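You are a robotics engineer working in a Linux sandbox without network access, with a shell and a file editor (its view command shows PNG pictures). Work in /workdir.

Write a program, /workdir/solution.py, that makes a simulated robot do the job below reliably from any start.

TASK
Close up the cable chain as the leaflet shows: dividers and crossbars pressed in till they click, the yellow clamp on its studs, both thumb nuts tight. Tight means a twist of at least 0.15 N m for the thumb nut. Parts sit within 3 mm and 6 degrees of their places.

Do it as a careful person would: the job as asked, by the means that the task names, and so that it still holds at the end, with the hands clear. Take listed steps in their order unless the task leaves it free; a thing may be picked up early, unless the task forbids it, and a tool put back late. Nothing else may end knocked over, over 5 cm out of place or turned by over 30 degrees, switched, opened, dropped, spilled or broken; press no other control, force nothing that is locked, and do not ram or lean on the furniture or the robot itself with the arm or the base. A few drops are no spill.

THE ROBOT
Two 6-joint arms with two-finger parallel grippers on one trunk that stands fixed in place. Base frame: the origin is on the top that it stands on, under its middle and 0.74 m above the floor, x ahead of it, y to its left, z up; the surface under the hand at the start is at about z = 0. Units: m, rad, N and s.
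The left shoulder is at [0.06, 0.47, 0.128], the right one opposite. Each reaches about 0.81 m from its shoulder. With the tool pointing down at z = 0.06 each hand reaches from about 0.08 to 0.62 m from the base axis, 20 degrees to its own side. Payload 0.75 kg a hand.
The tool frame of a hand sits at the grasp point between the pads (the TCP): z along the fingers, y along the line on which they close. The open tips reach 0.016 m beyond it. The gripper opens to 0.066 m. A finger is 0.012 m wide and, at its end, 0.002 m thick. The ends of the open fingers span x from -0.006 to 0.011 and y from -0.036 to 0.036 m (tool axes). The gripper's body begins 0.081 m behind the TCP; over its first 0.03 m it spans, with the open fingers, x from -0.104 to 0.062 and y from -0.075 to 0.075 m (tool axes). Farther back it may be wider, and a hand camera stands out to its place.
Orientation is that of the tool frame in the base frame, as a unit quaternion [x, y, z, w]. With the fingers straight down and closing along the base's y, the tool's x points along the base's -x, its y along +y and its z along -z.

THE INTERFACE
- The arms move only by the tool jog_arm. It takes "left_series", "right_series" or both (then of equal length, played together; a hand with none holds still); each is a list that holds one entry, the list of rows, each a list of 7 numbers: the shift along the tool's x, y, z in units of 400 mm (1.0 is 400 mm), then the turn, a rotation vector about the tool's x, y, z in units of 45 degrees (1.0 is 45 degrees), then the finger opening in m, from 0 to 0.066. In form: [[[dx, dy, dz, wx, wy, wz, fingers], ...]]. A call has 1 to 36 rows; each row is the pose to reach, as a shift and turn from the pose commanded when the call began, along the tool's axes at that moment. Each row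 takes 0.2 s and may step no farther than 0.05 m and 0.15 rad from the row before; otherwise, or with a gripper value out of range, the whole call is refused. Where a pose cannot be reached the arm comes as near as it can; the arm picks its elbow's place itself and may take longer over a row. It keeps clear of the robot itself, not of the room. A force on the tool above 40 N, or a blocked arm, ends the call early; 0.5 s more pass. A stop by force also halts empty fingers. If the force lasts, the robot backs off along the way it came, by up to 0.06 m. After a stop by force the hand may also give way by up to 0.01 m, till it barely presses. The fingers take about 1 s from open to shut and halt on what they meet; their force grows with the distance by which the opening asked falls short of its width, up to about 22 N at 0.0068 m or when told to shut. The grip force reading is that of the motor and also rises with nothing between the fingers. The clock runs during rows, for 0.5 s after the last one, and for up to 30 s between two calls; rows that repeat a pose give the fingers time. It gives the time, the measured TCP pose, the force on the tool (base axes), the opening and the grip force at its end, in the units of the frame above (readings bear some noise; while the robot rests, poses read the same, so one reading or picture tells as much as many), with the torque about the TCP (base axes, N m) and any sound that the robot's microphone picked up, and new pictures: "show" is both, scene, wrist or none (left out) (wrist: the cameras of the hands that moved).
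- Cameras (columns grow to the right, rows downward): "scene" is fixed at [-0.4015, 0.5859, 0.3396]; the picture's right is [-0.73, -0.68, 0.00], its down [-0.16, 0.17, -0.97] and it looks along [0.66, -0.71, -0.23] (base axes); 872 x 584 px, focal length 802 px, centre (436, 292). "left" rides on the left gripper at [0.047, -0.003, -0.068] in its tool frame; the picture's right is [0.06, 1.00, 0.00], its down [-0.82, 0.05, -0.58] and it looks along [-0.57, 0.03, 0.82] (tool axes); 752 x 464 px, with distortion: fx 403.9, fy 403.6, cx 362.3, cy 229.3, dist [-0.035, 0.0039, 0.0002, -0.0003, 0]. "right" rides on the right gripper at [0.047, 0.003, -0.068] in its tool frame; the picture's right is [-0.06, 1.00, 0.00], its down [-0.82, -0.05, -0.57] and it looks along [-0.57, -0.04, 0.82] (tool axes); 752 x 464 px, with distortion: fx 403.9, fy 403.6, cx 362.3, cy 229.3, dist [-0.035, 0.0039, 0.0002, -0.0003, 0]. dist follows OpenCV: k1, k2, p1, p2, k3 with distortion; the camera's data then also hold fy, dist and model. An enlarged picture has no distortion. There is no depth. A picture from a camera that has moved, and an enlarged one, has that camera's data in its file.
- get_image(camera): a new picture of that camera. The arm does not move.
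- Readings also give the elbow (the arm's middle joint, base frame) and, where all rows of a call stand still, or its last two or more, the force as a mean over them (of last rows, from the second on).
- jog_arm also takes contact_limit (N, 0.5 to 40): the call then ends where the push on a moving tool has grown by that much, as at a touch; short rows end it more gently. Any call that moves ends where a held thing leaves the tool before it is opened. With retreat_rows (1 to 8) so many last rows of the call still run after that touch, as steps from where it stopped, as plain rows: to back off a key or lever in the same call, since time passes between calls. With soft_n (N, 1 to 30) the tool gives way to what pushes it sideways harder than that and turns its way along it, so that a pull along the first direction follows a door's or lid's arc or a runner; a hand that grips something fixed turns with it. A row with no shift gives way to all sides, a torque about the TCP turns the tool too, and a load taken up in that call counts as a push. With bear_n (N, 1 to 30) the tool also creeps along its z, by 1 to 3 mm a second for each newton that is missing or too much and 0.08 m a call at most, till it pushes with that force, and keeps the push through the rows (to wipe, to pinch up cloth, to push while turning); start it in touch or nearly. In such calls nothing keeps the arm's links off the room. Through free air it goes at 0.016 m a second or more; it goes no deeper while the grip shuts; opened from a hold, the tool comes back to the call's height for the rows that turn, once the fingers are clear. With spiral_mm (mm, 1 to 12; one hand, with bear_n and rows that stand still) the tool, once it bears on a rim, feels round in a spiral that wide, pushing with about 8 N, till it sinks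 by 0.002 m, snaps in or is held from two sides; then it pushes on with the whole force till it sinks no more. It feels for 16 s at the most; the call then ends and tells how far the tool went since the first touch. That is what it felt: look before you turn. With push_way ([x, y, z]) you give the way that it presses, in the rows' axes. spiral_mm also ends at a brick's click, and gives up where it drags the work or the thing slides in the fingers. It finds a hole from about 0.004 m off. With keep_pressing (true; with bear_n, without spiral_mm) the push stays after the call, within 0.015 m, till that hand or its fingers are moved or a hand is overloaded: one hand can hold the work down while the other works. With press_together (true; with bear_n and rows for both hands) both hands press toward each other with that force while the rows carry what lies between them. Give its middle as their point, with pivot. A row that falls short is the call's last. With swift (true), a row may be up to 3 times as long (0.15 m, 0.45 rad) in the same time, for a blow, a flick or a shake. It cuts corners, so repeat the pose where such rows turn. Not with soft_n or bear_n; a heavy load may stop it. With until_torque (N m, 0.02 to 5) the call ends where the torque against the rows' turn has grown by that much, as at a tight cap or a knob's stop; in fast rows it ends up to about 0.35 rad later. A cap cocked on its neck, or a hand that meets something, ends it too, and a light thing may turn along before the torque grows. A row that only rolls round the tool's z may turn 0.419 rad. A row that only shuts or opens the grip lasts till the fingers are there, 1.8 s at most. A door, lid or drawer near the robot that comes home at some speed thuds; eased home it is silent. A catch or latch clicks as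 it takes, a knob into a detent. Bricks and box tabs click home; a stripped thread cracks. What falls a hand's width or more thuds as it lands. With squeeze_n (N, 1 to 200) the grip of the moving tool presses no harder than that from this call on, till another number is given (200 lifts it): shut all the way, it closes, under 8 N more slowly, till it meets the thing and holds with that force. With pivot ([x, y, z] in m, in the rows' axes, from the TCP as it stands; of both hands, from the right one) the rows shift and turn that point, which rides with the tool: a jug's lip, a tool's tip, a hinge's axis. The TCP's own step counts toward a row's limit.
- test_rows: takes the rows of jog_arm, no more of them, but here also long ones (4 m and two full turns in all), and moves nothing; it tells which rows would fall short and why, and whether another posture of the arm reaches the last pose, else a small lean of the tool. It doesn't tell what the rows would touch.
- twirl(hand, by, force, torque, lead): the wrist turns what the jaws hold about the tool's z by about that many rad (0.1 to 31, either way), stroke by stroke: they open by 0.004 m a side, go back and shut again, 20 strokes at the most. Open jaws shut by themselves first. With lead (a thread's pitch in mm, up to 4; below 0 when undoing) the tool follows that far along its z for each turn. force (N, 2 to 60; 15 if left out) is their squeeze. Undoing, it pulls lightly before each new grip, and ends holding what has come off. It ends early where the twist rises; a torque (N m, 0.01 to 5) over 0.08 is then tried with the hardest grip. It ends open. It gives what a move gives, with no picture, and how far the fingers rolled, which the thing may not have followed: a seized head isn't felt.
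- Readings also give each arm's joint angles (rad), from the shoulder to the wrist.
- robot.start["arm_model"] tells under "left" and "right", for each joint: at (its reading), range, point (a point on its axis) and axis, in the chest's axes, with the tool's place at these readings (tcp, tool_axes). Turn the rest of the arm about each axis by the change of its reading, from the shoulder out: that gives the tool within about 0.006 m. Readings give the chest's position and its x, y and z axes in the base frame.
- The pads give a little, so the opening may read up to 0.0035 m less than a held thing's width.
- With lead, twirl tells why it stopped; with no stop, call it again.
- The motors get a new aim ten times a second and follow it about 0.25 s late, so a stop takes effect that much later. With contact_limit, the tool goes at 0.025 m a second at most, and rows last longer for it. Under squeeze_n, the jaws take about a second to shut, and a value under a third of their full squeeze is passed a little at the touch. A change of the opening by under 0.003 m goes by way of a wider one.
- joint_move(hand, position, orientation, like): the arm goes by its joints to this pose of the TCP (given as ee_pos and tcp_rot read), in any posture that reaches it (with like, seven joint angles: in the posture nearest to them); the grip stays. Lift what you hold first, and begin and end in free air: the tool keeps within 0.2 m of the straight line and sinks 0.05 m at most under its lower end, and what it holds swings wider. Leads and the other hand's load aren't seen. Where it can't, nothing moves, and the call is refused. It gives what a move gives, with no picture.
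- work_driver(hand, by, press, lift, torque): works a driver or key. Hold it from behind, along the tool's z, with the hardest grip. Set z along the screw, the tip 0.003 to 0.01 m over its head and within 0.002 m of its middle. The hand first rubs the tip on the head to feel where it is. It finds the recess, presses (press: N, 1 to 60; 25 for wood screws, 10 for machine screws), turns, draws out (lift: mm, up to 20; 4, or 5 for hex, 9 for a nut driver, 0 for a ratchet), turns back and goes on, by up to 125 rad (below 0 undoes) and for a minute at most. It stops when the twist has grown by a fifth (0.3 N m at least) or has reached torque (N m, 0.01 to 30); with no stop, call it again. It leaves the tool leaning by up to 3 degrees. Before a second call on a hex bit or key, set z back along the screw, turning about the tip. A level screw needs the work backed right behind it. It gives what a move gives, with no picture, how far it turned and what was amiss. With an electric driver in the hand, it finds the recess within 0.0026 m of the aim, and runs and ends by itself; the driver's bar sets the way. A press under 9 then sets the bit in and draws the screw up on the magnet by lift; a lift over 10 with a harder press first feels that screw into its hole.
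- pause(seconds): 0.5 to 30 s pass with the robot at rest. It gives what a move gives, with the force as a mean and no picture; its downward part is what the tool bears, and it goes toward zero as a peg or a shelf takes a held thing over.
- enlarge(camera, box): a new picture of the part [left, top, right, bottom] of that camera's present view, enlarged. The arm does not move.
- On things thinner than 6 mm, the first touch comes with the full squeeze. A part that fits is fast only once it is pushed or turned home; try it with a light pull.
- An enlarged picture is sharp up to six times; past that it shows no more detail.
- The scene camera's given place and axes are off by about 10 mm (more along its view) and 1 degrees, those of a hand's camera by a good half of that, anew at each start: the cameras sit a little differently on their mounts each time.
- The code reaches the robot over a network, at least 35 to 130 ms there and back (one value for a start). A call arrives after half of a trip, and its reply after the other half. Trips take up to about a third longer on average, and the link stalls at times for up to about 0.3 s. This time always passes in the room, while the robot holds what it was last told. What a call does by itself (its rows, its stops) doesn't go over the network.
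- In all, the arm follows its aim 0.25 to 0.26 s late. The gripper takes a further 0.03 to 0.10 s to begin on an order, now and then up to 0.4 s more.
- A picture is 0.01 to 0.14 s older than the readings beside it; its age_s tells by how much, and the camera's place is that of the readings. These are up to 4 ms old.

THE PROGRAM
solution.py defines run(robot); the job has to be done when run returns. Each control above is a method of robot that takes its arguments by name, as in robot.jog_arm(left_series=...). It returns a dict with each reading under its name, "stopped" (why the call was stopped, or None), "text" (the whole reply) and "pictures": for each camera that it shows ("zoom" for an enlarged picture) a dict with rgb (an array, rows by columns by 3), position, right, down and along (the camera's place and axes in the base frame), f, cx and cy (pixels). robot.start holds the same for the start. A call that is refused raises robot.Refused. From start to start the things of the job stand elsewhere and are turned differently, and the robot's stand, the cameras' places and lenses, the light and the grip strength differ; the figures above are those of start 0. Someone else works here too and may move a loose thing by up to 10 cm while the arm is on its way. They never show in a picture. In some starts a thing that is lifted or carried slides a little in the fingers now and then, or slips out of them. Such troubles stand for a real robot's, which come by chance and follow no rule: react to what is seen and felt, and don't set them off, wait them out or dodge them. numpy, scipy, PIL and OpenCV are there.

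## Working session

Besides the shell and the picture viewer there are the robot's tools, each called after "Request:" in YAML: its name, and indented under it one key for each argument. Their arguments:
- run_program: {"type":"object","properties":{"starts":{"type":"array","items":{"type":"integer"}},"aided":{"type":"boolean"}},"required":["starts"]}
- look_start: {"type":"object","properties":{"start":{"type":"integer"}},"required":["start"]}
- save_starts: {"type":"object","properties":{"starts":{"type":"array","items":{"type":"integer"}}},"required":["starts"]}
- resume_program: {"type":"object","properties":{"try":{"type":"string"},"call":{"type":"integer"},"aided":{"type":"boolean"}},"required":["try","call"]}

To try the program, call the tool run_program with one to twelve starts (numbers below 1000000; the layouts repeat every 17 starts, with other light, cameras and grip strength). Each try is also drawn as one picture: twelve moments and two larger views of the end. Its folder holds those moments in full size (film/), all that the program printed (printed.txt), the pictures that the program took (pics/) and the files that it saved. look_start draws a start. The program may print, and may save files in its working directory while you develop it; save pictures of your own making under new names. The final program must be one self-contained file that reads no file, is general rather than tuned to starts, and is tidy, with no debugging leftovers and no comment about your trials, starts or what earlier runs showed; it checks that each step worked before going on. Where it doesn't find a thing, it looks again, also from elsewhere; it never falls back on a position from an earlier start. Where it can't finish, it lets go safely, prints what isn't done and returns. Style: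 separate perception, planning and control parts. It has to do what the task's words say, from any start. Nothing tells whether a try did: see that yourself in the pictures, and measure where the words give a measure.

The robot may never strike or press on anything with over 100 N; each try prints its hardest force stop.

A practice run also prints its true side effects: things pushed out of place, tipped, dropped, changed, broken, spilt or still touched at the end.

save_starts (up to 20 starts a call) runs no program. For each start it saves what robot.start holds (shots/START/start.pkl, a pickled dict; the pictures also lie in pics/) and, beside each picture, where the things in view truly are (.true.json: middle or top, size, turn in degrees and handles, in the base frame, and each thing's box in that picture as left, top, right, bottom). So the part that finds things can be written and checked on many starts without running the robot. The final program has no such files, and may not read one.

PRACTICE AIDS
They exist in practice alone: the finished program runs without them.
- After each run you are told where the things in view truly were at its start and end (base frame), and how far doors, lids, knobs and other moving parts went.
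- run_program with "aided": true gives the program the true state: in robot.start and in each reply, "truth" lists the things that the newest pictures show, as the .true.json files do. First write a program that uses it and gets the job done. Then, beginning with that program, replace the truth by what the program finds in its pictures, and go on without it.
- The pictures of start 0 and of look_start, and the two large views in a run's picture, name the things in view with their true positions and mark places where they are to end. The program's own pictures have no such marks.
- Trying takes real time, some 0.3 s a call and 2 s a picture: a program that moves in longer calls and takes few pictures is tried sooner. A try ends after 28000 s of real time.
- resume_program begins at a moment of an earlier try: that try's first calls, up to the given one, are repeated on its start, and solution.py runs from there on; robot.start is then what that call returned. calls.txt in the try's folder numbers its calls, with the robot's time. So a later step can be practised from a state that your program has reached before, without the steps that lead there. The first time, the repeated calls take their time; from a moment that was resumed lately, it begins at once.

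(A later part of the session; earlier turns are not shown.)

```bash
cd /workdir/dev; cat src/f_find.py src/g_bench.py; cat spy.py s1.py build.py
```

```text
# ======================================================================================
# Perception: the hand cameras, and finding things by their colours
# ======================================================================================

# A colour's warmth, greenness and lightness, taken from its logarithm and counted from the
# table's, hardly depend on light and camera. A tone is a range for each of the three.
TONE_AXES = np.array([[1, 0, -1], [-0.5, 1, -0.5], LUMINANCE]).T
TONES = {
    'table': ((-0.12, 0.1), (-0.05, 0.08), (-0.7, 0.4)),
    'grey': ((-0.05, 0.12), (-0.22, -0.06), (0.05, 1.0)),
    'dark': ((-0.06, 0.14), (-0.22, -0.06), (-1.6, -0.12)),
    'yellow': ((0.45, 3.0), (0.07, 1.0), (-0.9, 1.0)),
    'orange': ((0.65, 3.0), (-0.33, 0.05), (-1.0, 0.3)),
    'red': ((0.6, 3.0), (-1.5, -0.35), (-1.4, 0.3)),
    'green': ((-1.0, -0.15), (0.2, 1.0), (-1.0, 0.4)),
    'blue': ((-2.0, -0.45), (-0.4, 0.05), (-1.2, 0.3)),
}

# A chart is a view of the table from straight above, with rows along x and columns along y.
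CELL = 2.5 * MM
CHART = np.stack(np.meshgrid(np.arange(-0.5, 0.7, CELL), np.arange(-0.7, 0.7, CELL),
                             indexing='ij'), -1)


def has_tone(colours, tone, margin=0.0):
    low, high = np.transpose(TONES[tone])
    return cv2.inRange(colours, low - margin, high + margin) > 0


class Pattern:
    """How a thing looks from above: rectangles (mm) that should or should not have a tone.

    Each patch is a tone, a weight and its rectangles. A perfect match scores 1.
    """

    def __init__(self, height, yaws, patches):
        self.height, self.yaws, self.patches = height * MM, yaws, patches
        self.tones = {tone for tone, _, _ in patches}
        farthest = max(np.hypot(*np.abs(area).max(1)) for _, _, areas in patches for area in areas)
        self.radius = int(np.ceil(farthest * MM / CELL))

    def stencils(self, yaw):
        steps = np.arange(-self.radius, self.radius + 1) * CELL / MM
        x, y = np.moveaxis(np.stack(np.meshgrid(steps, steps, indexing='ij'), -1)
                           @ turn(z=yaw)[:2, :2], -1, 0)
        stencils = {tone: np.zeros(x.shape, np.float32) for tone in self.tones}
        for tone, weight, areas in self.patches:
            inside = np.any([(x >= xs[0]) & (x <= xs[1]) & (y >= ys[0]) & (y <= ys[1])
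                             for xs, ys in areas], 0)
            stencils[tone] += weight * inside / inside.sum()
        return stencils

    def search(self, charts, least, most=8):
        """Scores and poses on the table of the best matches in charts of each tone."""
        rows, columns = np.nonzero(np.any([chart != 0 for chart in charts.values()], 0))
        if not len(rows):
            return []
        window = np.s_[rows.min():rows.max() + 1, columns.min():columns.max() + 1]
        scores = np.array([sum(cv2.filter2D(charts[tone][window], -1, stencil,
                                            borderType=cv2.BORDER_CONSTANT)
                               for tone, stencil in self.stencils(yaw).items())
                           for yaw in self.yaws])
        best, places, matches = scores.max(0), CHART[window], []
        while best.max() > least and len(matches) < most:
            cell = np.unravel_index(best.argmax(), best.shape)
            placed = shift(*places[cell]) @ turn(z=self.yaws[scores[:, cell[0], cell[1]].argmax()])
            matches.append((best[cell], placed))
            offsets = np.abs((places - places[cell]) @ placed[:2, :2])
            best[np.all(offsets < (0.018, self.radius * CELL), -1)] = -1
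        return matches


def blob_pattern(tone, width, length, height, yaws):
    """The pattern of a plain rectangle that stands out from what is around it."""
    x, y = width / 2, length / 2
    rim = [((s * (x + 9) - 3, s * (x + 9) + 3), (-y, y)) for s in (-1, 1)]
    ends = [((-x, x), (s * (y + 9) - 4, s * (y + 9) + 4)) for s in (-1, 1)]
    return Pattern(height, yaws, [(tone, 0.65, [((2 - x, x - 2), (2 - y, y - 2))]),
                                  (tone, -0.25, rim), (tone, -0.1, ends)])


HOSES = (('blue', -34), ('green', 0), ('red', 34))
STATION_PATTERN = Pattern(20, range(-30, 31, 2), [
    *((tone, 0.2, [(around(x, 12), (-250, 200))]) for tone, x in HOSES),
    *((tone, -0.07, [(around(x, 12), y) for y in ((-310, -255), (205, 260))]) for tone, x in HOSES),
    ('yellow', 0.19, [(around(x, 12), y) for _, x in HOSES for y in ((-272, -252), (202, 222))])])
LEAFLET_PATTERN = Pattern(0, range(-20, 21, 2), [
    ('table', 0.35, [((-20, -2), (-210, 210))]), ('table', -0.45, [((2, 40), (-208, 208))]),
    ('table', 0.2, [((0, 60), y) for y in ((-240, -213), (213, 240))])])


class Eye:
    """A hand's camera. `mount` is the hand's pose in the camera frame."""

    def __init__(self, arm):
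        self.arm = arm
        stated = Picture(arm.robot.start['pictures'][arm.side]).stated
        self.mount = inverse(stated) @ arm.kinematics.forward(arm.joints)[0]

    def shoot(self):
        side = self.arm.side
        return View(self, Picture(self.arm.robot.get_image(camera=side)['pictures'][side]))

    def find_mount(self, views):
        """Measure the mount by the outline of the fingers. Tells whether they were recognised."""
        offsets = np.vstack([np.zeros(3), np.eye(3), -np.eye(3)]) * 7 * MM
        best = max((fit_edges(view.picture, fingers_model(view.gap), self.mount,
                              [8 * MM] * 3 + [0.006] * 3, reaches=(30, 12, 5, 3), spacing=3,
                              ground=self.mount @ shift(z=0.2) @ turn(x=180),
                              start=shift(*offset) @ self.mount)
                    for view in views for offset in offsets), key=lambda fit: fit.count)
        if best.support > 0.5:
            self.mount = best.placed
        return best.support > 0.5


class View:
    """A hand camera's picture. Its poses are in the station's frame as that is known by now.

    `known` is a list of the things known to be there, as pairs of model and pose.
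    """

    def __init__(self, eye, picture):
        self.eye, self.picture = eye, picture
        self.joints, self.gap = eye.arm.joints, eye.arm.gap

    @property
    def hand(self):
        return self.eye.arm.hand_at(self.joints)

    @property
    def ground(self):
        """The station's pose in the camera frame."""
        return self.eye.mount @ inverse(self.hand)

    def before_camera(self, known):
        ground = self.ground
        return ([(fingers_model(self.gap), self.eye.mount)]
                + [(model, ground @ placed) for model, placed in known])

    def fit(self, model, guess, slack, known, start=None, **options):
        """Fit a model to the picture, beginning at `start` or else at the guess."""
        ground = self.ground
        fit = fit_edges(self.picture, model, ground @ guess, slack, self.before_camera(known),
                        None if model is STATION else ground,
                        start=None if start is None else ground @ start, **options)
        return Fit(inverse(ground) @ fit.placed, fit.support, fit.count, fit.doubt)


class Tones:
    """The tones seen in a view, beside those to be expected from what is known."""

    STEP = 2.0

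    def __init__(self, view, known):
        picture, self.ground = view.picture, view.ground
        shape = (int(picture.height / self.STEP), int(picture.width / self.STEP))
        self.lens = np.eye(3)
        self.lens[:2] = np.c_[np.diag(picture.focal), picture.centre] / self.STEP
        rays = np.stack([*np.indices(shape)[::-1], np.ones(shape)], -1) @ np.linalg.inv(self.lens).T
        hits = Hits(rays.reshape(-1, 3), view.before_camera(known), self.ground)
        descent = rays @ self.ground[:3, 2]
        self.heights = inverse(self.ground)[2, 3] + descent * hits.depth.reshape(shape)
        blind = (((hits.thing == 0) | (hits.material == MATERIAL['unknown'])).reshape(shape)
                 | (descent > -0.42 * np.linalg.norm(rays, axis=-1)))
        self.clear = cv2.dilate(blind.astype(np.uint8), np.ones((5, 5))) == 0
        seen = np.log(picture.colours(picture.project(rays)) + 12) @ TONE_AXES
        bare = seen[self.clear & (hits.thing == -1).reshape(shape)]
        table = PALETTE[MATERIAL['table']] @ TONE_AXES
        self.expected = (hits.expected() @ TONE_AXES - table).reshape(seen.shape)
        for spread in ((0.25, 0.08, 0.9), (0.08, 0.04, 0.4)):
            alike = bare[np.all(np.abs(bare - table) < spread, 1)]
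            table = np.median(alike, 0) if len(alike) > 50 else table
        self.seen = seen - table

    def chart(self, tone, height):
        """Where a tone shows at a height: 1 if nothing known explains it, -1 where it is plainly
        absent, and 0 where that cannot be told."""
        shown = has_tone(self.seen, tone)
        explained = has_tone(self.expected, tone, 0.06) & (self.heights > 0.5 * MM)
        votes = self.clear * (1.0 * (shown & ~explained) - (~shown & (self.heights < 0.012)))
        cells = np.array([[0, CELL, CHART[0, 0, 0]], [CELL, 0, CHART[0, 0, 1]],
                          [0, 0, height], [0, 0, 1]])
        return cv2.warpPerspective(votes.astype(np.float32), self.lens @ self.ground[:3] @ cells,
                                   CHART.shape[1::-1], flags=cv2.INTER_LINEAR | cv2.WARP_INVERSE_MAP)

    def charts(self, pattern, raised=0.0):
        return {tone: self.chart(tone, pattern.height + raised) for tone in pattern.tones}


# ======================================================================================
# Perception: what lies where on the bench
# ======================================================================================

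class Kind:
    """A kind of loose part. Sizes are in mm, angles in degrees.

    `width` is what the fingers span and `rest` how high its middle lies on the table. It looks
    the same after a turn by `symmetry`. Each of the `holds` is a place for the fingertips in its
    frame with the hand's heading. `radius` tells how far from its middle it has to fit.
    """

    def __init__(self, name, model, pattern, width, rest, symmetry, holds, radius, slack):
        self.name, self.model, self.pattern, self.holds = name, model, pattern, holds
        self.width, self.rest, self.radius = width * MM, rest * MM, radius * MM
        self.symmetry = symmetry
        self.slack = np.r_[np.multiply(slack[:3], MM), np.radians(slack[3:])]


DIVIDERS = Kind('divider', DIVIDER, None, 4, 22, 180, [(0, 0, 2, 0)], 7, (3, 3, 2, 3, 3, 5))
CROSSBARS = Kind('crossbar', CROSSBAR, blob_pattern('grey', 22, 110, 11, range(-90, 90, 10)),
                 21.8, 4, 180, [(0, 24, -2, -90)], 53, (10, 10, 6, 6, 6, 10))
CLAMPS = Kind('clamp', CLAMP, blob_pattern('yellow', 24, 144, 15, range(-90, 90, 10)),
              24, 9, 180, [(0, -28, -3, 90)], 58, (10, 10, 3, 2, 2, 10))
NUTS = Kind('thumb nut', NUT, blob_pattern('dark', 23, 23, 12, [0]),
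            23.3, 8, 30, [(-2.5, 0, -2, 15)], 3, (10, 10, 3, 3, 3, 30))
NEEDED = {DIVIDERS: len(SLOTS), CROSSBARS: len(OPEN_LINKS), CLAMPS: 1, NUTS: len(STUDS)}


class Part:
    """A part of some kind with its pose, or a place where one belongs."""

    def __init__(self, kind, placed):
        self.kind, self.placed = kind, placed
        self.failed_holds = []


class Bench:
    """What is known about the things on the bench, in the station's frame."""

    def __init__(self, calibration):
        self.calibration = calibration
        self.loose, self.fitted = [], []
        self.leaflet = None

    def known(self, without=()):
        """All known things as pairs of model and pose."""
        things = [(STATION, np.eye(4)), (ROBOT, inverse(self.calibration.station))]
        things += [(LEAFLET, self.leaflet)] if self.leaflet is not None else []
        return things + [(part.kind.model, part.placed) for part in self.loose + self.fitted
                         if part not in without]

    def missing(self, kind):
        return NEEDED[kind] - sum(part.kind is kind for part in self.loose + self.fitted)

    def _fit_station(self, view, others, start=None, reaches=(12, 5, 3)):
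        return view.fit(STATION, np.eye(4), [0.05] * 3 + [0.15] * 3, self.known()[1:] + others,
                        start, reaches=reaches)

    def _learn(self, view, fit):
        trusted = fit.support > 0.55 and fit.count > 120
        if trusted:
            self.calibration.learn(view.eye.arm.side, view.joints,
                                   inverse(view.hand) @ fit.placed, 4 * fit.doubt)
        return trusted

    def sight(self, view, others=()):
        """Improve the calibration with a view of the station. Tells whether it was recognised."""
        return any(self._learn(view, self._fit_station(view, list(others), reaches=reaches))
                   for reaches in ((12, 5, 3), (30, 16, 8, 4, 3)))

    def find_station(self, views):
        """Find the station in the views of one hand that is not calibrated yet."""
        matches = [(score, placed, view) for view in views for score, placed
                   in STATION_PATTERN.search(Tones(view, []).charts(STATION_PATTERN), 0.12, 1)]
        matches.sort(key=lambda match: -match[0])
        fits = [(self._fit_station(view, [], placed @ shift(y=slip * MM), (24, 12, 6, 3)), view)
                for _, placed, view in matches[:2] for slip in (0, -PITCH, PITCH)]
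        if not fits:
            return False
        fit, best = max(fits, key=lambda pair: pair[0].support ** 2 * pair[0].count)
        if not self.calibration.last_joints:
            level = shift(*fit.placed[:2, 3]) @ turn(z=heading(fit.placed))
            self.calibration.first_guess, fit.placed = level, inverse(level) @ fit.placed
        if not self._learn(best, fit):
            return False
        for _, _, view in matches:
            if view is not best:
                self.sight(view)
        return True

    def find_leaflet(self, views):
        """The leaflet stands behind the chain, where the bare table is seen to end."""
        charts = np.array([Tones(view, self.known()).chart('table', 0) for view in views])
        bare = np.where(charts.max(0) > 0.5, 1, charts.min(0))
        bare[(CHART[..., 0] < 0.065) | (CHART[..., 0] > 0.25)] = 0
        for _, placed in LEAFLET_PATTERN.search({'table': bare}, 0.3, 1):
            self.leaflet = placed

    def fit(self, view, part, starts=(np.eye(4),), reaches=(10, 5, 3), slack=None):
        """The best fit of a part about where it is thought to be, or None if it is not there.

        `starts` are changes of its pose to begin from, tried until one fits well.
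        """
        fits = []
        for start in starts:
            fits.append(view.fit(part.kind.model, part.placed @ start,
                                 part.kind.slack if slack is None else slack, self.known([part]),
                                 reaches=reaches, spacing=2.5))
            if fits[-1].support > 0.8 and fits[-1].count > 60:
                break
        fits = [fit for fit in fits if fit.support > 0.5 and fit.count > 15]
        return max(fits, key=lambda fit: fit.support * fit.count, default=None)

    def _admit(self, kind, placed, views):
        """Add a part if one of the views bears it out and it is not known already."""
        fits = [fit for view in views if (fit := self.fit(view, Part(kind, placed)))]
        if fits:
            placed = min(fits, key=lambda fit: np.trace(fit.doubt[:3, :3]) / fit.support ** 4).placed
            if all(part.kind is not kind or apart(part.placed, placed)[0] > 0.018
                   for part in self.loose + self.fitted):
                self.loose.append(Part(kind, placed))

    def find_dividers(self, views):
        """Add the dividers that stand in the rack."""
        for y in RACK_PLACES:
            self._admit(DIVIDERS, shift(RACK_X * MM, y * MM, 0.026), views)

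    def discover(self, views, kinds, levels=(0.0,)):
        """Add new parts that the views show lying on the table or at other levels."""
        tones = [Tones(view, self.known()) for view in views]
        for kind, level in itertools.product(kinds, levels):
            if kind.pattern is None:
                continue
            charts = np.array([each.chart(*kind.pattern.tones, kind.pattern.height + level)
                               for each in tones])
            merged = dict.fromkeys(kind.pattern.tones, np.clip(charts.sum(0), -1, 1))
            for _, placed in kind.pattern.search(merged, 0.55):
                near = np.linalg.norm(CHART - placed[:2, 3], axis=-1) < kind.radius + 0.01
                shown = np.maximum(charts[:, near], 0).sum(1)
                self._admit(kind, shift(z=kind.rest + level) @ placed,
                            [views[k] for k in np.argsort(-shown)[:3] if shown[k] > 0])
import pickle
np.set_printoptions(precision=2,suppress=True,linewidth=220)
def tw(t): v=twist_of(t); return np.r_[v[:3]*1000,np.degrees(v[3:])]
class Spy:
    def __init__(s,r): s._r=r; s.start=r.start; s.Refused=r.Refused; s.log=[]; s.last=r.start
    def __getattr__(s,name):
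        def call(**kw):
            r=getattr(s._r,name)(**kw); s.last=r
            s.log.append((name,kw,{**{k:v for k,v in r.items() if k!='pictures'},'shown':list(r.get('pictures',{}))}))
            return r
        return call
    def save(s): pickle.dump(s.log,open('log.pkl','wb'))
def extra(r):
    return ' | '.join(l for l in r['text'].split('\n') if not l.startswith(('left_','right_','chest','time_s','left joints','right joints')))
def run(robot):
    robot=Spy(robot)
    try: go(robot)
    finally: robot.save()
def hp(x,y,z,yaw,lean): return shift(x*MM,y*MM,z*MM)@turn(z=yaw)@DOWN@turn(y=lean)@shift(*-FINGERTIP)
VIEWS=[(330,270,250,90,20),(330,420,250,30,0),(170,100,230,0,20),(310,340,250,-90,20),(220,230,250,-135,20),(340,130,190,-180,15)]
def go(robot):
    st=robot.start
    cal=Calibration({h:Kinematics(st['arm_model'][h],st['chest position']) for h in SIDES})
    A={h:Arm(robot,h,cal) for h in SIDES}; out=[]
    A['right'].move(hp(300,-420,220,0,0))
    for h,s in (('left',1),('right',-1)):
        for x,y,z,yaw,lean in VIEWS:
            A[h].move(hp(x,s*y,z,s*yaw,lean)); r=robot.get_image(camera=h)
            out.append(dict(side=h,joints=A[h].joints,gap=A[h].gap,keys=list(r)))
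        A[h].move(hp(300,s*420,220,s*-45,0))
    pickle.dump(out,open('views.pkl','wb'))
import glob,sys,os
D=os.path.dirname(os.path.abspath(__file__))
text=''.join(open(f).read() for f in sorted(glob.glob(D+'/src/*.py')))
for f in sys.argv[1:]: text+='\n\n'+open(D+'/'+f).read()
open(D+'/../solution.py','w').write(text.rstrip()+'\n')
compile(text,'solution.py','exec'); print('built',len(text.splitlines()))
```

```bash
cd /workdir/dev; cat x1.py; echo ------; cat e3.py; echo ------; cat e4.py; echo -----; cat e7.py; echo ------; cat e8.py; echo -----; cat e9.py
```

```text
def nominal(h):
    s=1 if h=='left' else -1
    ax=np.column_stack([[0.06*s,0.9982,0],[-0.8165,0.049*s,-0.575],[-0.574,0.0345*s,0.818]])
    return pose((0.047,-0.003*s,-0.0676),Rotation.from_matrix(ax).as_rotvec())
def find_mount(p,h,gap):
    g=inverse(nominal(h)); best=None; M=fingers_model(gap)
    for d in [(0,0,0),(6,0,0),(-6,0,0),(0,6,0),(0,-6,0),(0,0,8),(0,0,-8)]:
        r=fit_edges(p,M,g,[.008]*3+[.006]*3,ground=g@shift(0,0,.2)@turn(180,0,0),reaches=(30,12,5,3),start=shift(*np.array(d)*MM)@g,spacing=3)
        if best is None or r.count>best.count: best=r
    return best
def down(x,y,z,yaw=0): return shift(x*MM,y*MM,z*MM)@turn(z=yaw)@DOWN@shift(*-FINGERTIP)
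class X:
    def __init__(s,robot,W):
        s.robot=robot; st=robot.start
        am=st.get('arm_model') or pickle.load(open('/workdir/shots/4/start.pkl','rb'))['arm_model']
        s.cal=Calibration({h:Kinematics(am[h],st['chest position']) for h in SIDES}); s.cal.first_guess=W
        s.arms={h:Arm(robot,h,s.cal) for h in SIDES}; s.T={}
    def pic(s,h): 
        r=s.arms[h].reply
        return Picture(r['pictures'][h] if h in r.get('pictures',{}) else s.robot.get_image(camera=h)['pictures'][h])
    def mount(s,h):
        p=s.pic(h); r=find_mount(p,h,s.arms[h].gap); s.T[h]=r.placed; print('mount',h,tw(nominal(h)@r.placed),round(r.support,2),r.count)
    def look(s,h,others=(),first=False,p=None):
        a=s.arms[h]; p=p or s.pic(h); T=s.T[h]; g=T@inverse(a.hand)@s.cal.station
        oth=[(fingers_model(a.gap),T)]+[(m,T@t) for m,t in others]; best=None
        for d in ([(0,0,0),(4,0,0),(-4,0,0),(0,4,0),(0,-4,0),(0,0,4),(0,0,-4)] if first else [(0,0,0)]):
            r=fit_edges(p,STATION,g,[.03]*3+[.1]*3,others=oth,reaches=(30,16,8,4,3) if first else (12,5,3),start=turn(*d)@g)
            if best is None or r.count>best.count: best=r
        e0=tw(inverse(a.hand)@s.cal.station@inverse(best.placed)@T)
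        s.cal.learn(h,a.joints,inverse(T)@best.placed,best.doubt*4)
        print('look',h,round(best.support,2),best.count,'miss',e0,'after',tw(inverse(a.hand)@s.cal.station@inverse(best.placed)@T))
        return p
    def at(s,h): return inverse(s.cal.station)@s.arms[h].hand
    def tip(s,h): return carry(s.at(h),FINGERTIP)*1000
    def err(s,h,target):
        H=s.at(h); return np.r_[(carry(H,FINGERTIP)-carry(target,FINGERTIP))*1000,np.degrees(rotvec_of(H@inverse(target)))]
    def fine(s,h,target,n=6,tol=0.25,verbose=True):
        E=[]
        for k in range(n):
            s.arms[h].move(s.cal.station@target,step=.03); e=s.err(h,target); E.append(e[:3])
            if np.abs(e[:2]).max()<tol and abs(e[2])<1: break
        if verbose: print('  fine',*np.round(E,1),e[3:],(s.arms[h].lag*1000).round(0))
    def held(s,h,model,guess,slack,p=None):
        a=s.arms[h]; p=p or s.pic(h); T=s.T[h]; g=T@inverse(a.hand)@s.cal.station
        r=fit_edges(p,model,T@guess,slack,others=[(fingers_model(a.gap),T),(STATION,g)],ground=g,reaches=(10,5,3),spacing=2)
        print('held',tw(inverse(guess)@inverse(T)@r.placed),round(r.support,2),r.count,np.sqrt(np.diag(r.doubt))*([1000]*3+[57]*3))
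        return inverse(T)@r.placed
    def loose(s,h,model,guess,slack=[.01,.01,.002,.02,.02,.1],reaches=(24,12,5,3),others=()):
        a=s.arms[h]; p=s.pic(h); T=s.T[h]; g=T@inverse(a.hand); W=g@s.cal.station
        r=fit_edges(p,model,g@guess,slack,others=[(fingers_model(a.gap),T),(STATION,W)]+[(m,g@t) for m,t in others],ground=W,reaches=reaches,spacing=3)
        B=inverse(g)@r.placed; print('loose',tw(inverse(guess)@B),round(r.support,2),r.count,np.sqrt(np.diag(r.doubt))*([1000]*3+[57]*3))
        return B
    def take(s,h,model,B,rel,opening,slack=[.002,.003,.002,.03,.03,.03]):
        a=s.arms[h]; a.opening=opening
        a.move(shift(z=.12)@B@rel,shift(z=.06)@B@rel,show='wrist'); B=s.loose(h,model,B)
        a.move(shift(z=.02)@B@rel,step=.03,show='wrist'); B=s.loose(h,model,B,reaches=(8,4,3))
        a.move(B@rel,step=.015); print('at grasp',tw(inverse(B@rel)@a.hand))
        a.grip(0.0); print(a.gap,extra(a.reply)); G=inverse(a.hand)@B
        a.move(shift(z=.08)@a.hand,step=.03,show='wrist')
        return s.held(h,model,G,slack)
------
def go(robot):
    T=robot.start['truth']
    d=np.array([t['centre'] for t in T if 'divider' in t['name']])
    x=X(robot,shift(d[0,0]+.15,d[:,1].mean(),0)); L,R=x.arms['left'],x.arms['right']; S=lambda: x.cal.station
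    h='right'
    L.move(down(330,400,200,0))
    R.move(down(330,-420,260,-30),show='wrist'); x.mount(h)
    R.move(S()@down(-40,-180,150,0),show='wrist'); x.look(h,first=True)
    R.move(S()@down(-20,-215,90,0),show='wrist'); x.look(h)
    # nut at 270,-269 ; clamp at 99,-282 yaw -81
    R.move(down(270,-269,90,0),down(270,-269,25,0),show='wrist'); robot.enlarge(camera=h,box=[262,100,462,260])
    R.move(down(270,-269,70,0),down(262,-269,30,0)@shift(0,0,.016)@turn(y=-30)@shift(0,0,-.016),show='wrist'); robot.enlarge(camera=h,box=[262,60,462,260])
    R.move(down(270,-269,90,0),down(120,-282,120,9),show='wrist')
    R.move(down(110,-282,40,9),show='wrist')
    R.move(down(110,-282,120,9),down(99,-282,90,99),show='wrist')
    R.move(down(99,-290,45,99)@shift(0,0,.016)@turn(y=-20)@shift(0,0,-.016),show='wrist')
    R.move(down(99,-282,120,99),down(330,-420,200,0))
    pickle.dump((x.T,x.cal.state,x.cal.first_guess),open('cal.pkl','wb'))
    h='left'
    L.move(S()@down(-60,330,260,60),show='wrist'); x.mount('left')
    L.move(S()@down(-40,60,150,0),show='wrist'); x.look('left',first=True)
    B=shift(.300,.352,.012)@turn(z=1)
    L.opening=0.034
    L.move(down(300,352,150,-89),down(300,352,70,-89),show='wrist')
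    p=x.pic(h); Tm=x.T[h]; g=Tm@inverse(L.hand)
    r=fit_edges(p,CROSSBAR,g@B,[.01,.01,.01,.05,.05,.1],others=[(fingers_model(L.gap),Tm)],ground=g,reaches=(24,12,5,3))
    B2=inverse(g)@r.placed; print('bar',tw(inverse(B)@B2),r.support,r.count,np.sqrt(np.diag(r.doubt))*([1000]*3+[57]*3))
    grasp=B2@down(0,0,-3,-90)
    L.move(grasp@shift(0,0,-.012),step=.03); L.move(grasp,step=.02); L.move(grasp,step=.02,show='wrist'); print('at grasp',tw(inverse(grasp)@L.hand))
    L.grip(0.0,show='wrist'); print(L.gap,extra(L.reply)); G=inverse(L.hand)@B2
    L.move(shift(z=.09)@L.hand,step=.03,show='wrist'); print(L.gap,extra(L.reply))
    G=x.held(h,CROSSBAR,G,[.002,.003,.002,.03,.03,.03]); print('G',tw(G))
    goal=lambda z: shift(0,.09,(50+z)*MM)@turn(z=90)@inverse(G)
    L.move(S()@goal(50),S()@goal(20),show='wrist'); p=x.look(h,[(CROSSBAR,G)])
    G=x.held(h,CROSSBAR,G,[.002,.003,.002,.03,.03,.03],p); print('G',tw(G))
    seat=shift(0,.09,.05)@turn(z=90)
    def where(tag): print(tag,tw(inverse(seat)@x.at(h)@G).round(1),L.force,(L.lag*1000).round(0),extra(L.reply))
    L.move(S()@goal(11),step=.03); where('hover')
    L.move(S()@goal(11),step=.03); where('hover')
    ok=L.aim(G[:3,3],carry(S(),np.array([0,90,57])*MM),0.3*MM); where('aim')
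    Z=lambda:(x.at(h)@G)[2,3]
    L.sink(Z()-0.054,show='wrist'); where('sunk')
    for f in (3,8,14,20):
        L.sink(max(0.001,Z()-.05),f); where('press %d'%f)
        if 'heard' in L.reply['text']: break
    L.sink(0.0001,0,show='wrist'); where('rest')
    L.grip(0.034,show='wrist'); where('open')
    L.move(shift(z=.06)@L.hand,step=.03,show='both')
------
def go(robot):
    T=robot.start['truth']
    d=np.array([t['centre'] for t in T if 'divider' in t['name']])
    x=X(robot,shift(d[0,0]+.15,d[:,1].mean(),0)); L,R=x.arms['left'],x.arms['right']; S=lambda: x.cal.station
    h='right'; A=R
    def where(tag): print(tag,tw(inverse(seat)@x.at(h)@G).round(1),A.force,(A.lag*1000).round(0),extra(A.reply))
    Z=lambda:(x.at(h)@G)[2,3]
    L.move(down(330,400,200,0))
    R.move(down(330,-420,260,-30),show='wrist'); x.mount(h)
    R.move(S()@down(-40,-180,150,0),show='wrist'); x.look(h,first=True)
    G=x.take(h,CLAMP,shift(.099,-.282,.009)@turn(z=-81),down(0,-22,-5,90),0.04)
    seat=shift(0,-.215,.025)@turn(z=-90); goal=lambda z: S()@shift(z=z*MM)@seat@inverse(G)
    R.move(goal(70),goal(40),show='wrist'); p=x.look(h,[(CLAMP,G)]); G=x.held(h,CLAMP,G,[.002,.002,.002,.03,.03,.03],p)
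    R.move(goal(35),step=.03); where('hover')
    R.move(goal(35),step=.03); where('hover')
    ok=R.aim(G[:3,3],carry(S(),np.array([0,-215,57])*MM),0.25*MM); where('aim')
    R.sink(Z()-0.052,show='wrist'); where('sunk')
    R.sink(0.003,3); where('sunk')
    if Z()<0.052:
        R.move(goal(2),step=.01,show='wrist'); where('down')
    R.grip(0.04,show='wrist'); where('open')
    R.move(shift(z=.08)@R.hand,step=.03,show='wrist'); x.look(h,[(CLAMP,inverse(x.at(h))@seat)]); x.loose(h,CLAMP,S()@seat,[.003]*3+[.03]*3)
    G=x.take(h,NUT,shift(.27,-.269,.008)@turn(z=-156),turn(z=156-6+15)@down(2.5,0,-3,0),0.04,[.002,.002,.002,.03,.03,.1])
    print('G',G[:3,3]*1000)
    seat=shift(-.058,-.215,.056)@turn(z=heading(x.at(h)@G)-heading(x.at(h))+180)
    R.move(goal(40),goal(12),show='wrist'); p=x.look(h,[(NUT,G),(CLAMP,inverse(x.at(h))@shift(0,-.215,.025)@turn(z=-90))]); G=x.held(h,NUT,G,[.002,.002,.002,.03,.03,.1],p)
    R.move(goal(3),step=.03); where('hover')
    ok=R.aim(G[:3,3],carry(S(),np.array([-58,-215,56])*MM),0.25*MM); where('aim')
    R.sink(Z()-0.054,show='wrist'); where('sunk')
    R.sink(0.002,3,show='wrist'); where('sunk')
    for k in range(4):
        t0=R.reply['time_s']
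        R.read(robot.twirl(hand=h,by=31 if k else 8,force=15,torque=0.25,lead=1.0)); R.command=R.joints.copy()
        where('twirl %.0f s'%(R.reply['time_s']-t0)); print(R.gap,R.reply['stopped'])
        robot.get_image(camera=h)
        if R.reply['stopped']: break
    R.opening=.04
    R.move(shift(z=.06)@R.hand,step=.03,show='wrist')
    R.move(down(330,-420,200,0))
    h='left'; A=L
    L.move(S()@down(-60,330,260,60),show='wrist'); x.mount('left')
    L.move(S()@down(-40,60,150,0),show='wrist'); x.look('left',first=True)
    for (bx,by,yaw),y,off in zip(((.3,.352,1),(.248,.358,0),(.392,.355,-2)),(90,30,-30),((0,0),(1.2,0),(0,1.2))):
        G=x.take(h,CROSSBAR,shift(bx,by,.012)@turn(z=yaw),down(0,22,-3,-90),0.034)
        seat=shift(0,y*MM,.05)@turn(z=90)
        L.move(goal(50),goal(16),show='wrist'); p=x.look(h,[(CROSSBAR,G)]); G=x.held(h,CROSSBAR,G,[.001,.001,.001,.01,.01,.01],p)
        L.move(goal(11),step=.03); where('hover')
        ok=L.aim(G[:3,3],carry(S(),np.array([off[0],y+off[1],57])*MM),0.3*MM); where('aim')
        L.sink(Z()-0.053); where('sunk')
        L.sink(max(0.001,Z()-.051),3,show='wrist'); where('press')
        if y==30:
            for f in (8,14,20,26):
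                L.sink(0.001,f); where('press %d'%f)
            L.sink(0.0001,0)
        L.grip(0.034); where('open')
        L.move(S()@down(-20,y,66,0),step=.03,show='wrist'); x.loose(h,CROSSBAR,S()@seat,[.003]*3+[.03]*3)
        L.opening=0.0; L.move(S()@down(0,y,62,0),step=.03); L.grip(0.0); L.move(S()@down(0,y,58,0),step=.03)
        L.sink(0.003)
        for f in (4,8,12,16,20,25):
            L.sink(0.001,f); print(f,x.tip(h).round(1),L.force,extra(L.reply))
            if 'heard' in L.reply['text']: break
        L.opening=0.034
        L.move(S()@down(-20,y,80,0),step=.03,show='wrist'); x.loose(h,CROSSBAR,S()@seat,[.003]*3+[.03]*3)
-----
def go(robot):
    T=robot.start['truth']
    d=np.array([t['centre'] for t in T if 'divider' in t['name']])
    x=X(robot,shift(d[0,0]+.15,d[:,1].mean(),0)); L,R=x.arms['left'],x.arms['right']; S=lambda: x.cal.station
    h='right'; A=R
    def where(tag): print(tag,tw(inverse(seat)@x.at(h)@G).round(1),A.force,(A.lag*1000).round(0),extra(A.reply))
    Z=lambda:(x.at(h)@G)[2,3]
    def aim(target,rad):
        n=len(robot.log); ok=A.aim(G,S()@target,rad); where('aim %s %d'%(ok,len(robot.log)-n))
    L.move(down(330,400,200,0))
    R.move(down(330,-420,260,-30),show='wrist'); x.mount(h)
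    R.move(S()@down(-40,-180,150,0),show='wrist'); x.look(h,first=True)
    R.move(S()@down(0,-180,150,180),show='wrist'); x.look(h); print('wrist',x.cal.state[28:34]*1000)
    G=x.take(h,CLAMP,shift(.099,-.282,.009)@turn(z=-81),down(0,-28,-5,90),0.04)
    seat=shift(0,-.215,.025)@turn(z=-90); goal=lambda z: S()@shift(z=z*MM)@seat@inverse(G)
    R.move(goal(70),goal(40),show='wrist'); p=x.look(h,[(CLAMP,G)]); G=x.held(h,CLAMP,G,[.002,.002,.002,.03,.03,.03],p)
    R.move(goal(35),step=.03); where('hover')
    aim(shift(z=.032)@seat,.058)
    R.sink(Z()-0.051); where('sunk')
    if Z()<0.054:
        R.move(goal(2),step=.01); where('down')
    R.relax(); R.grip(0.04); where('open')
    R.move(shift(z=.08)@R.hand,step=.03)
    G=x.take(h,NUT,shift(.27,-.269,.008)@turn(z=-156),turn(z=156-6+15)@down(-2.5,0,-2,0),0.04,[.002,.002,.002,.03,.03,.1])
    print('G',G[:3,3]*1000,'wrist',x.cal.state[28:34]*1000)
    seat=shift(-.058,-.215,.042)@turn(z=heading(x.at(h)@G)-heading(x.at(h))+180)
    R.move(goal(50),goal(24),show='wrist'); p=x.look(h,[(NUT,G),(CLAMP,inverse(x.at(h))@shift(0,-.215,.025)@turn(z=-90))]); G=x.held(h,NUT,G,[.002,.002,.002,.03,.03,.1],p)
    R.move(goal(17),step=.03); where('hover')
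    aim(shift(z=.014)@seat,.005)
    R.sink(Z()-0.050); where('sunk')
    R.sink(0.003,1); where('sunk')
    R.sink(0.003,1,show='wrist'); where('sunk')
    for k in range(14):
        t0=R.reply['time_s']; q0=R.joints[5]
        ok=R.roll(2.7-R.joints[5] if k==0 else 4.5,pace=0.3,until_torque=0.2)
        where('stroke %.2f tw %.2f gap %.1f'%(R.joints[5]-q0,R.twist,R.gap*1000))
        if not ok: break
        R.relax(); R.grip(0.032); R.roll(-4.5); R.grip(0.0)
    for k in range(6):
        q0=R.joints[5]; R.play([R.command+np.eye(6)[5]*.012]*3); print('more %.3f tw %.2f lag %.0f'%(R.joints[5]-q0,R.twist,R.lag[5]*1000),extra(R.reply))
    R.relax(); R.grip(.04); R.move(shift(z=.02)@R.hand,step=.03,show='wrist'); x.look(h); x.loose(h,NUT,S()@seat,[.002,.002,.005,.02,.02,.3])
    R.move(shift(z=.06)@R.hand,step=.03)
    R.move(down(330,-420,200,0))
    h='left'; A=L
    L.move(S()@down(-60,330,260,60),show='wrist'); x.mount('left')
    L.move(S()@down(-40,60,150,0),show='wrist'); x.look('left',first=True)
    for (bx,by,yaw),y in zip(((.3,.352,1),(.248,.358,0),(.392,.355,-2)),(90,30,-30)):
        G=x.take(h,CROSSBAR,shift(bx,by,.012)@turn(z=yaw),down(0,24,-2,-90),0.034)
        seat=shift(0,y*MM,.05)@turn(z=90)
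        L.move(goal(50),goal(16),show='wrist'); p=x.look(h,[(CROSSBAR,G)]); G=x.held(h,CROSSBAR,G,[.001,.001,.001,.01,.01,.01],p)
        L.move(goal(11),step=.03); where('hover')
        aim(shift(z=.007)@seat,.053)
        L.sink(Z()-0.052); where('sunk')
        L.sink(max(0.001,Z()-.051),2); where('press')
        if y==30:
            for f in (8,14,20,26):
                L.sink(0.001,f); where('press %d'%f)
                if 'heard' in L.reply['text']: break
        L.relax(); L.grip(0.034); where('open')
        L.move(S()@down(-30,y,66,0),step=.03,show='wrist'); B=x.loose(h,CROSSBAR,S()@seat,[.003]*3+[.03]*3)
        if apart(B,S()@seat)[0]>0.0025: L.move(S()@down(-30,y,100,0)); continue
        L.opening=0.0; L.move(S()@down(0,y,62,0),step=.03); L.grip(0.0)
        L.sink(x.tip(h)[2]*MM-.054)
        for f in (4,8,12,16,20,25,30):
            L.sink(0.001,f); print(f,x.tip(h).round(1),L.force,extra(L.reply))
            if 'heard' in L.reply['text']: break
        L.relax(); L.opening=0.034
        L.move(S()@down(-30,y,80,0),step=.03,show='wrist'); x.loose(h,CROSSBAR,S()@seat,[.003]*3+[.03]*3)
------
def go(robot):
    x=X(robot,shift(.355,.025,0)); R=x.arms['right']; R.opening=0.032
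    T=inverse(nominal('right'))@pose(np.array([6.53,.31,-5.07])*MM,np.radians([-.2,.37,-.45]))
    R.play([R.command]*2)
    H=R.hand; z0=H[2,3]-0.0046
    R.sink(0.0046); R.sink(R.hand[2,3]-z0); print('sunk',(R.hand[2,3]-z0)*1000)
    hold=R.joints+R.neutral
    R.play([hold]); R.roll(-4.5)
    def nutyaw():
        p=Picture(robot.get_image(camera='right')['pictures']['right']); best=None
        for a in (0,10,20):
            g=T@shift(0,0,.0175)@turn(180,0,0)@turn(z=a)
            r=fit_edges(p,NUT,g,[.003]*3+[.02,.02,.5],others=[(fingers_model(R.gap),T)],ground=g@shift(z=-.04),reaches=(10,5,3),spacing=2)
            if best is None or r.count>best.count: best=r
        N=inverse(T)@best.placed
        return 'nut in hand %s yaw %.1f n %d'%((N[:3,3]*1000).round(1),heading(N)%30,best.count)
    def where(tag): print(tag,'j7 %.1f'%np.degrees(R.joints[5]),((R.hand-H)[:3,3]*1000).round(1),'tw %.2f gap %.1f lag %.0f'%(R.twist,R.gap*1000,R.lag[5]*1000),nutyaw(),extra(R.reply))
    for k in range(5):
        R.grip(0.0); q0=R.joints[5]
        ok=R.roll(4.5,pace=0.3,until_torque=0.15); where('stroke %.2f'%(R.joints[5]-q0))
        if not ok: break
        R.grip(0.032); R.roll(-4.5)
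    if R.joints[5]>1: R.grip(0.032); R.roll(-3.14); R.grip(0.0)
    for k in range(16):
        q0=R.joints[5]; R.play([R.command+np.eye(6)[5]*.08]*4); where('more')
    for k in range(12):
        q0=R.joints[5]; R.play([R.command-np.eye(6)[5]*.08]*4); where('undo')
    R.relax(); R.grip(.04,show='wrist')
-----
def go(robot):
    T=robot.start['truth']
    d=np.array([t['centre'] for t in T if 'divider' in t['name']]); y0=round(d[:,1].mean()/.025)*.025
    x=X(robot,shift(d[0,0]+.15,y0,0)); L,R=x.arms['left'],x.arms['right']; S=lambda: x.cal.station
    h='right'; A=R
    L.move(down(330,400,200,0))
    R.move(down(330,-420,260,-30),show='wrist'); x.mount(h)
    R.move(S()@down(-40,-180,150,0),show='wrist'); x.look(h,first=True)
    if y0>0:
        M=CLAMP; B=S()@shift(.072,-.084,.009); yaw=180; top=18; off=(3,-20); way=(35,0)
        R.move(S()@down(60,-130,110,170),show='wrist')
    else:
        M=NUT; B=S()@shift(.056,-.240,.009); yaw=90; top=18; off=(2,-2); way=(30,-25)
        R.move(S()@down(56,-250,70,90),show='wrist')
    x.look(h); B=x.loose(h,M,B,[.005,.005,.003,.1,.1,.3],reaches=(12,6,3)); P=(inverse(S())@B); print(tw(P))
    px,py=P[0,3]*1000+off[0],P[1,3]*1000+off[1]
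    lean=lambda H,a: H@shift(*FINGERTIP)@turn(y=a)@shift(*-FINGERTIP)
    H=lambda dx,dy,z: S()@lean(down(px+dx,py+dy,z,yaw),-10)
    R.opening=0; R.move(H(0,0,80)); R.grip(0); R.move(H(0,0,top+5),step=.02,show='wrist'); print(x.tip(h))
    R.sink(x.tip(h)[2]*MM-top*MM,2); print('touch',x.tip(h),R.force)
    c=R.command; q=R.joints; dq=R.joints_for(shift(way[0]*MM,way[1]*MM)@R.hand)-q
    R.play([c+dq*(k+1)/10 for k in range(10)],show='wrist'); print('dragged',x.tip(h),R.force,extra(R.reply))
    R.relax(); R.opening=.04; R.move(shift(z=.06)@R.hand,step=.03,show='wrist')
```

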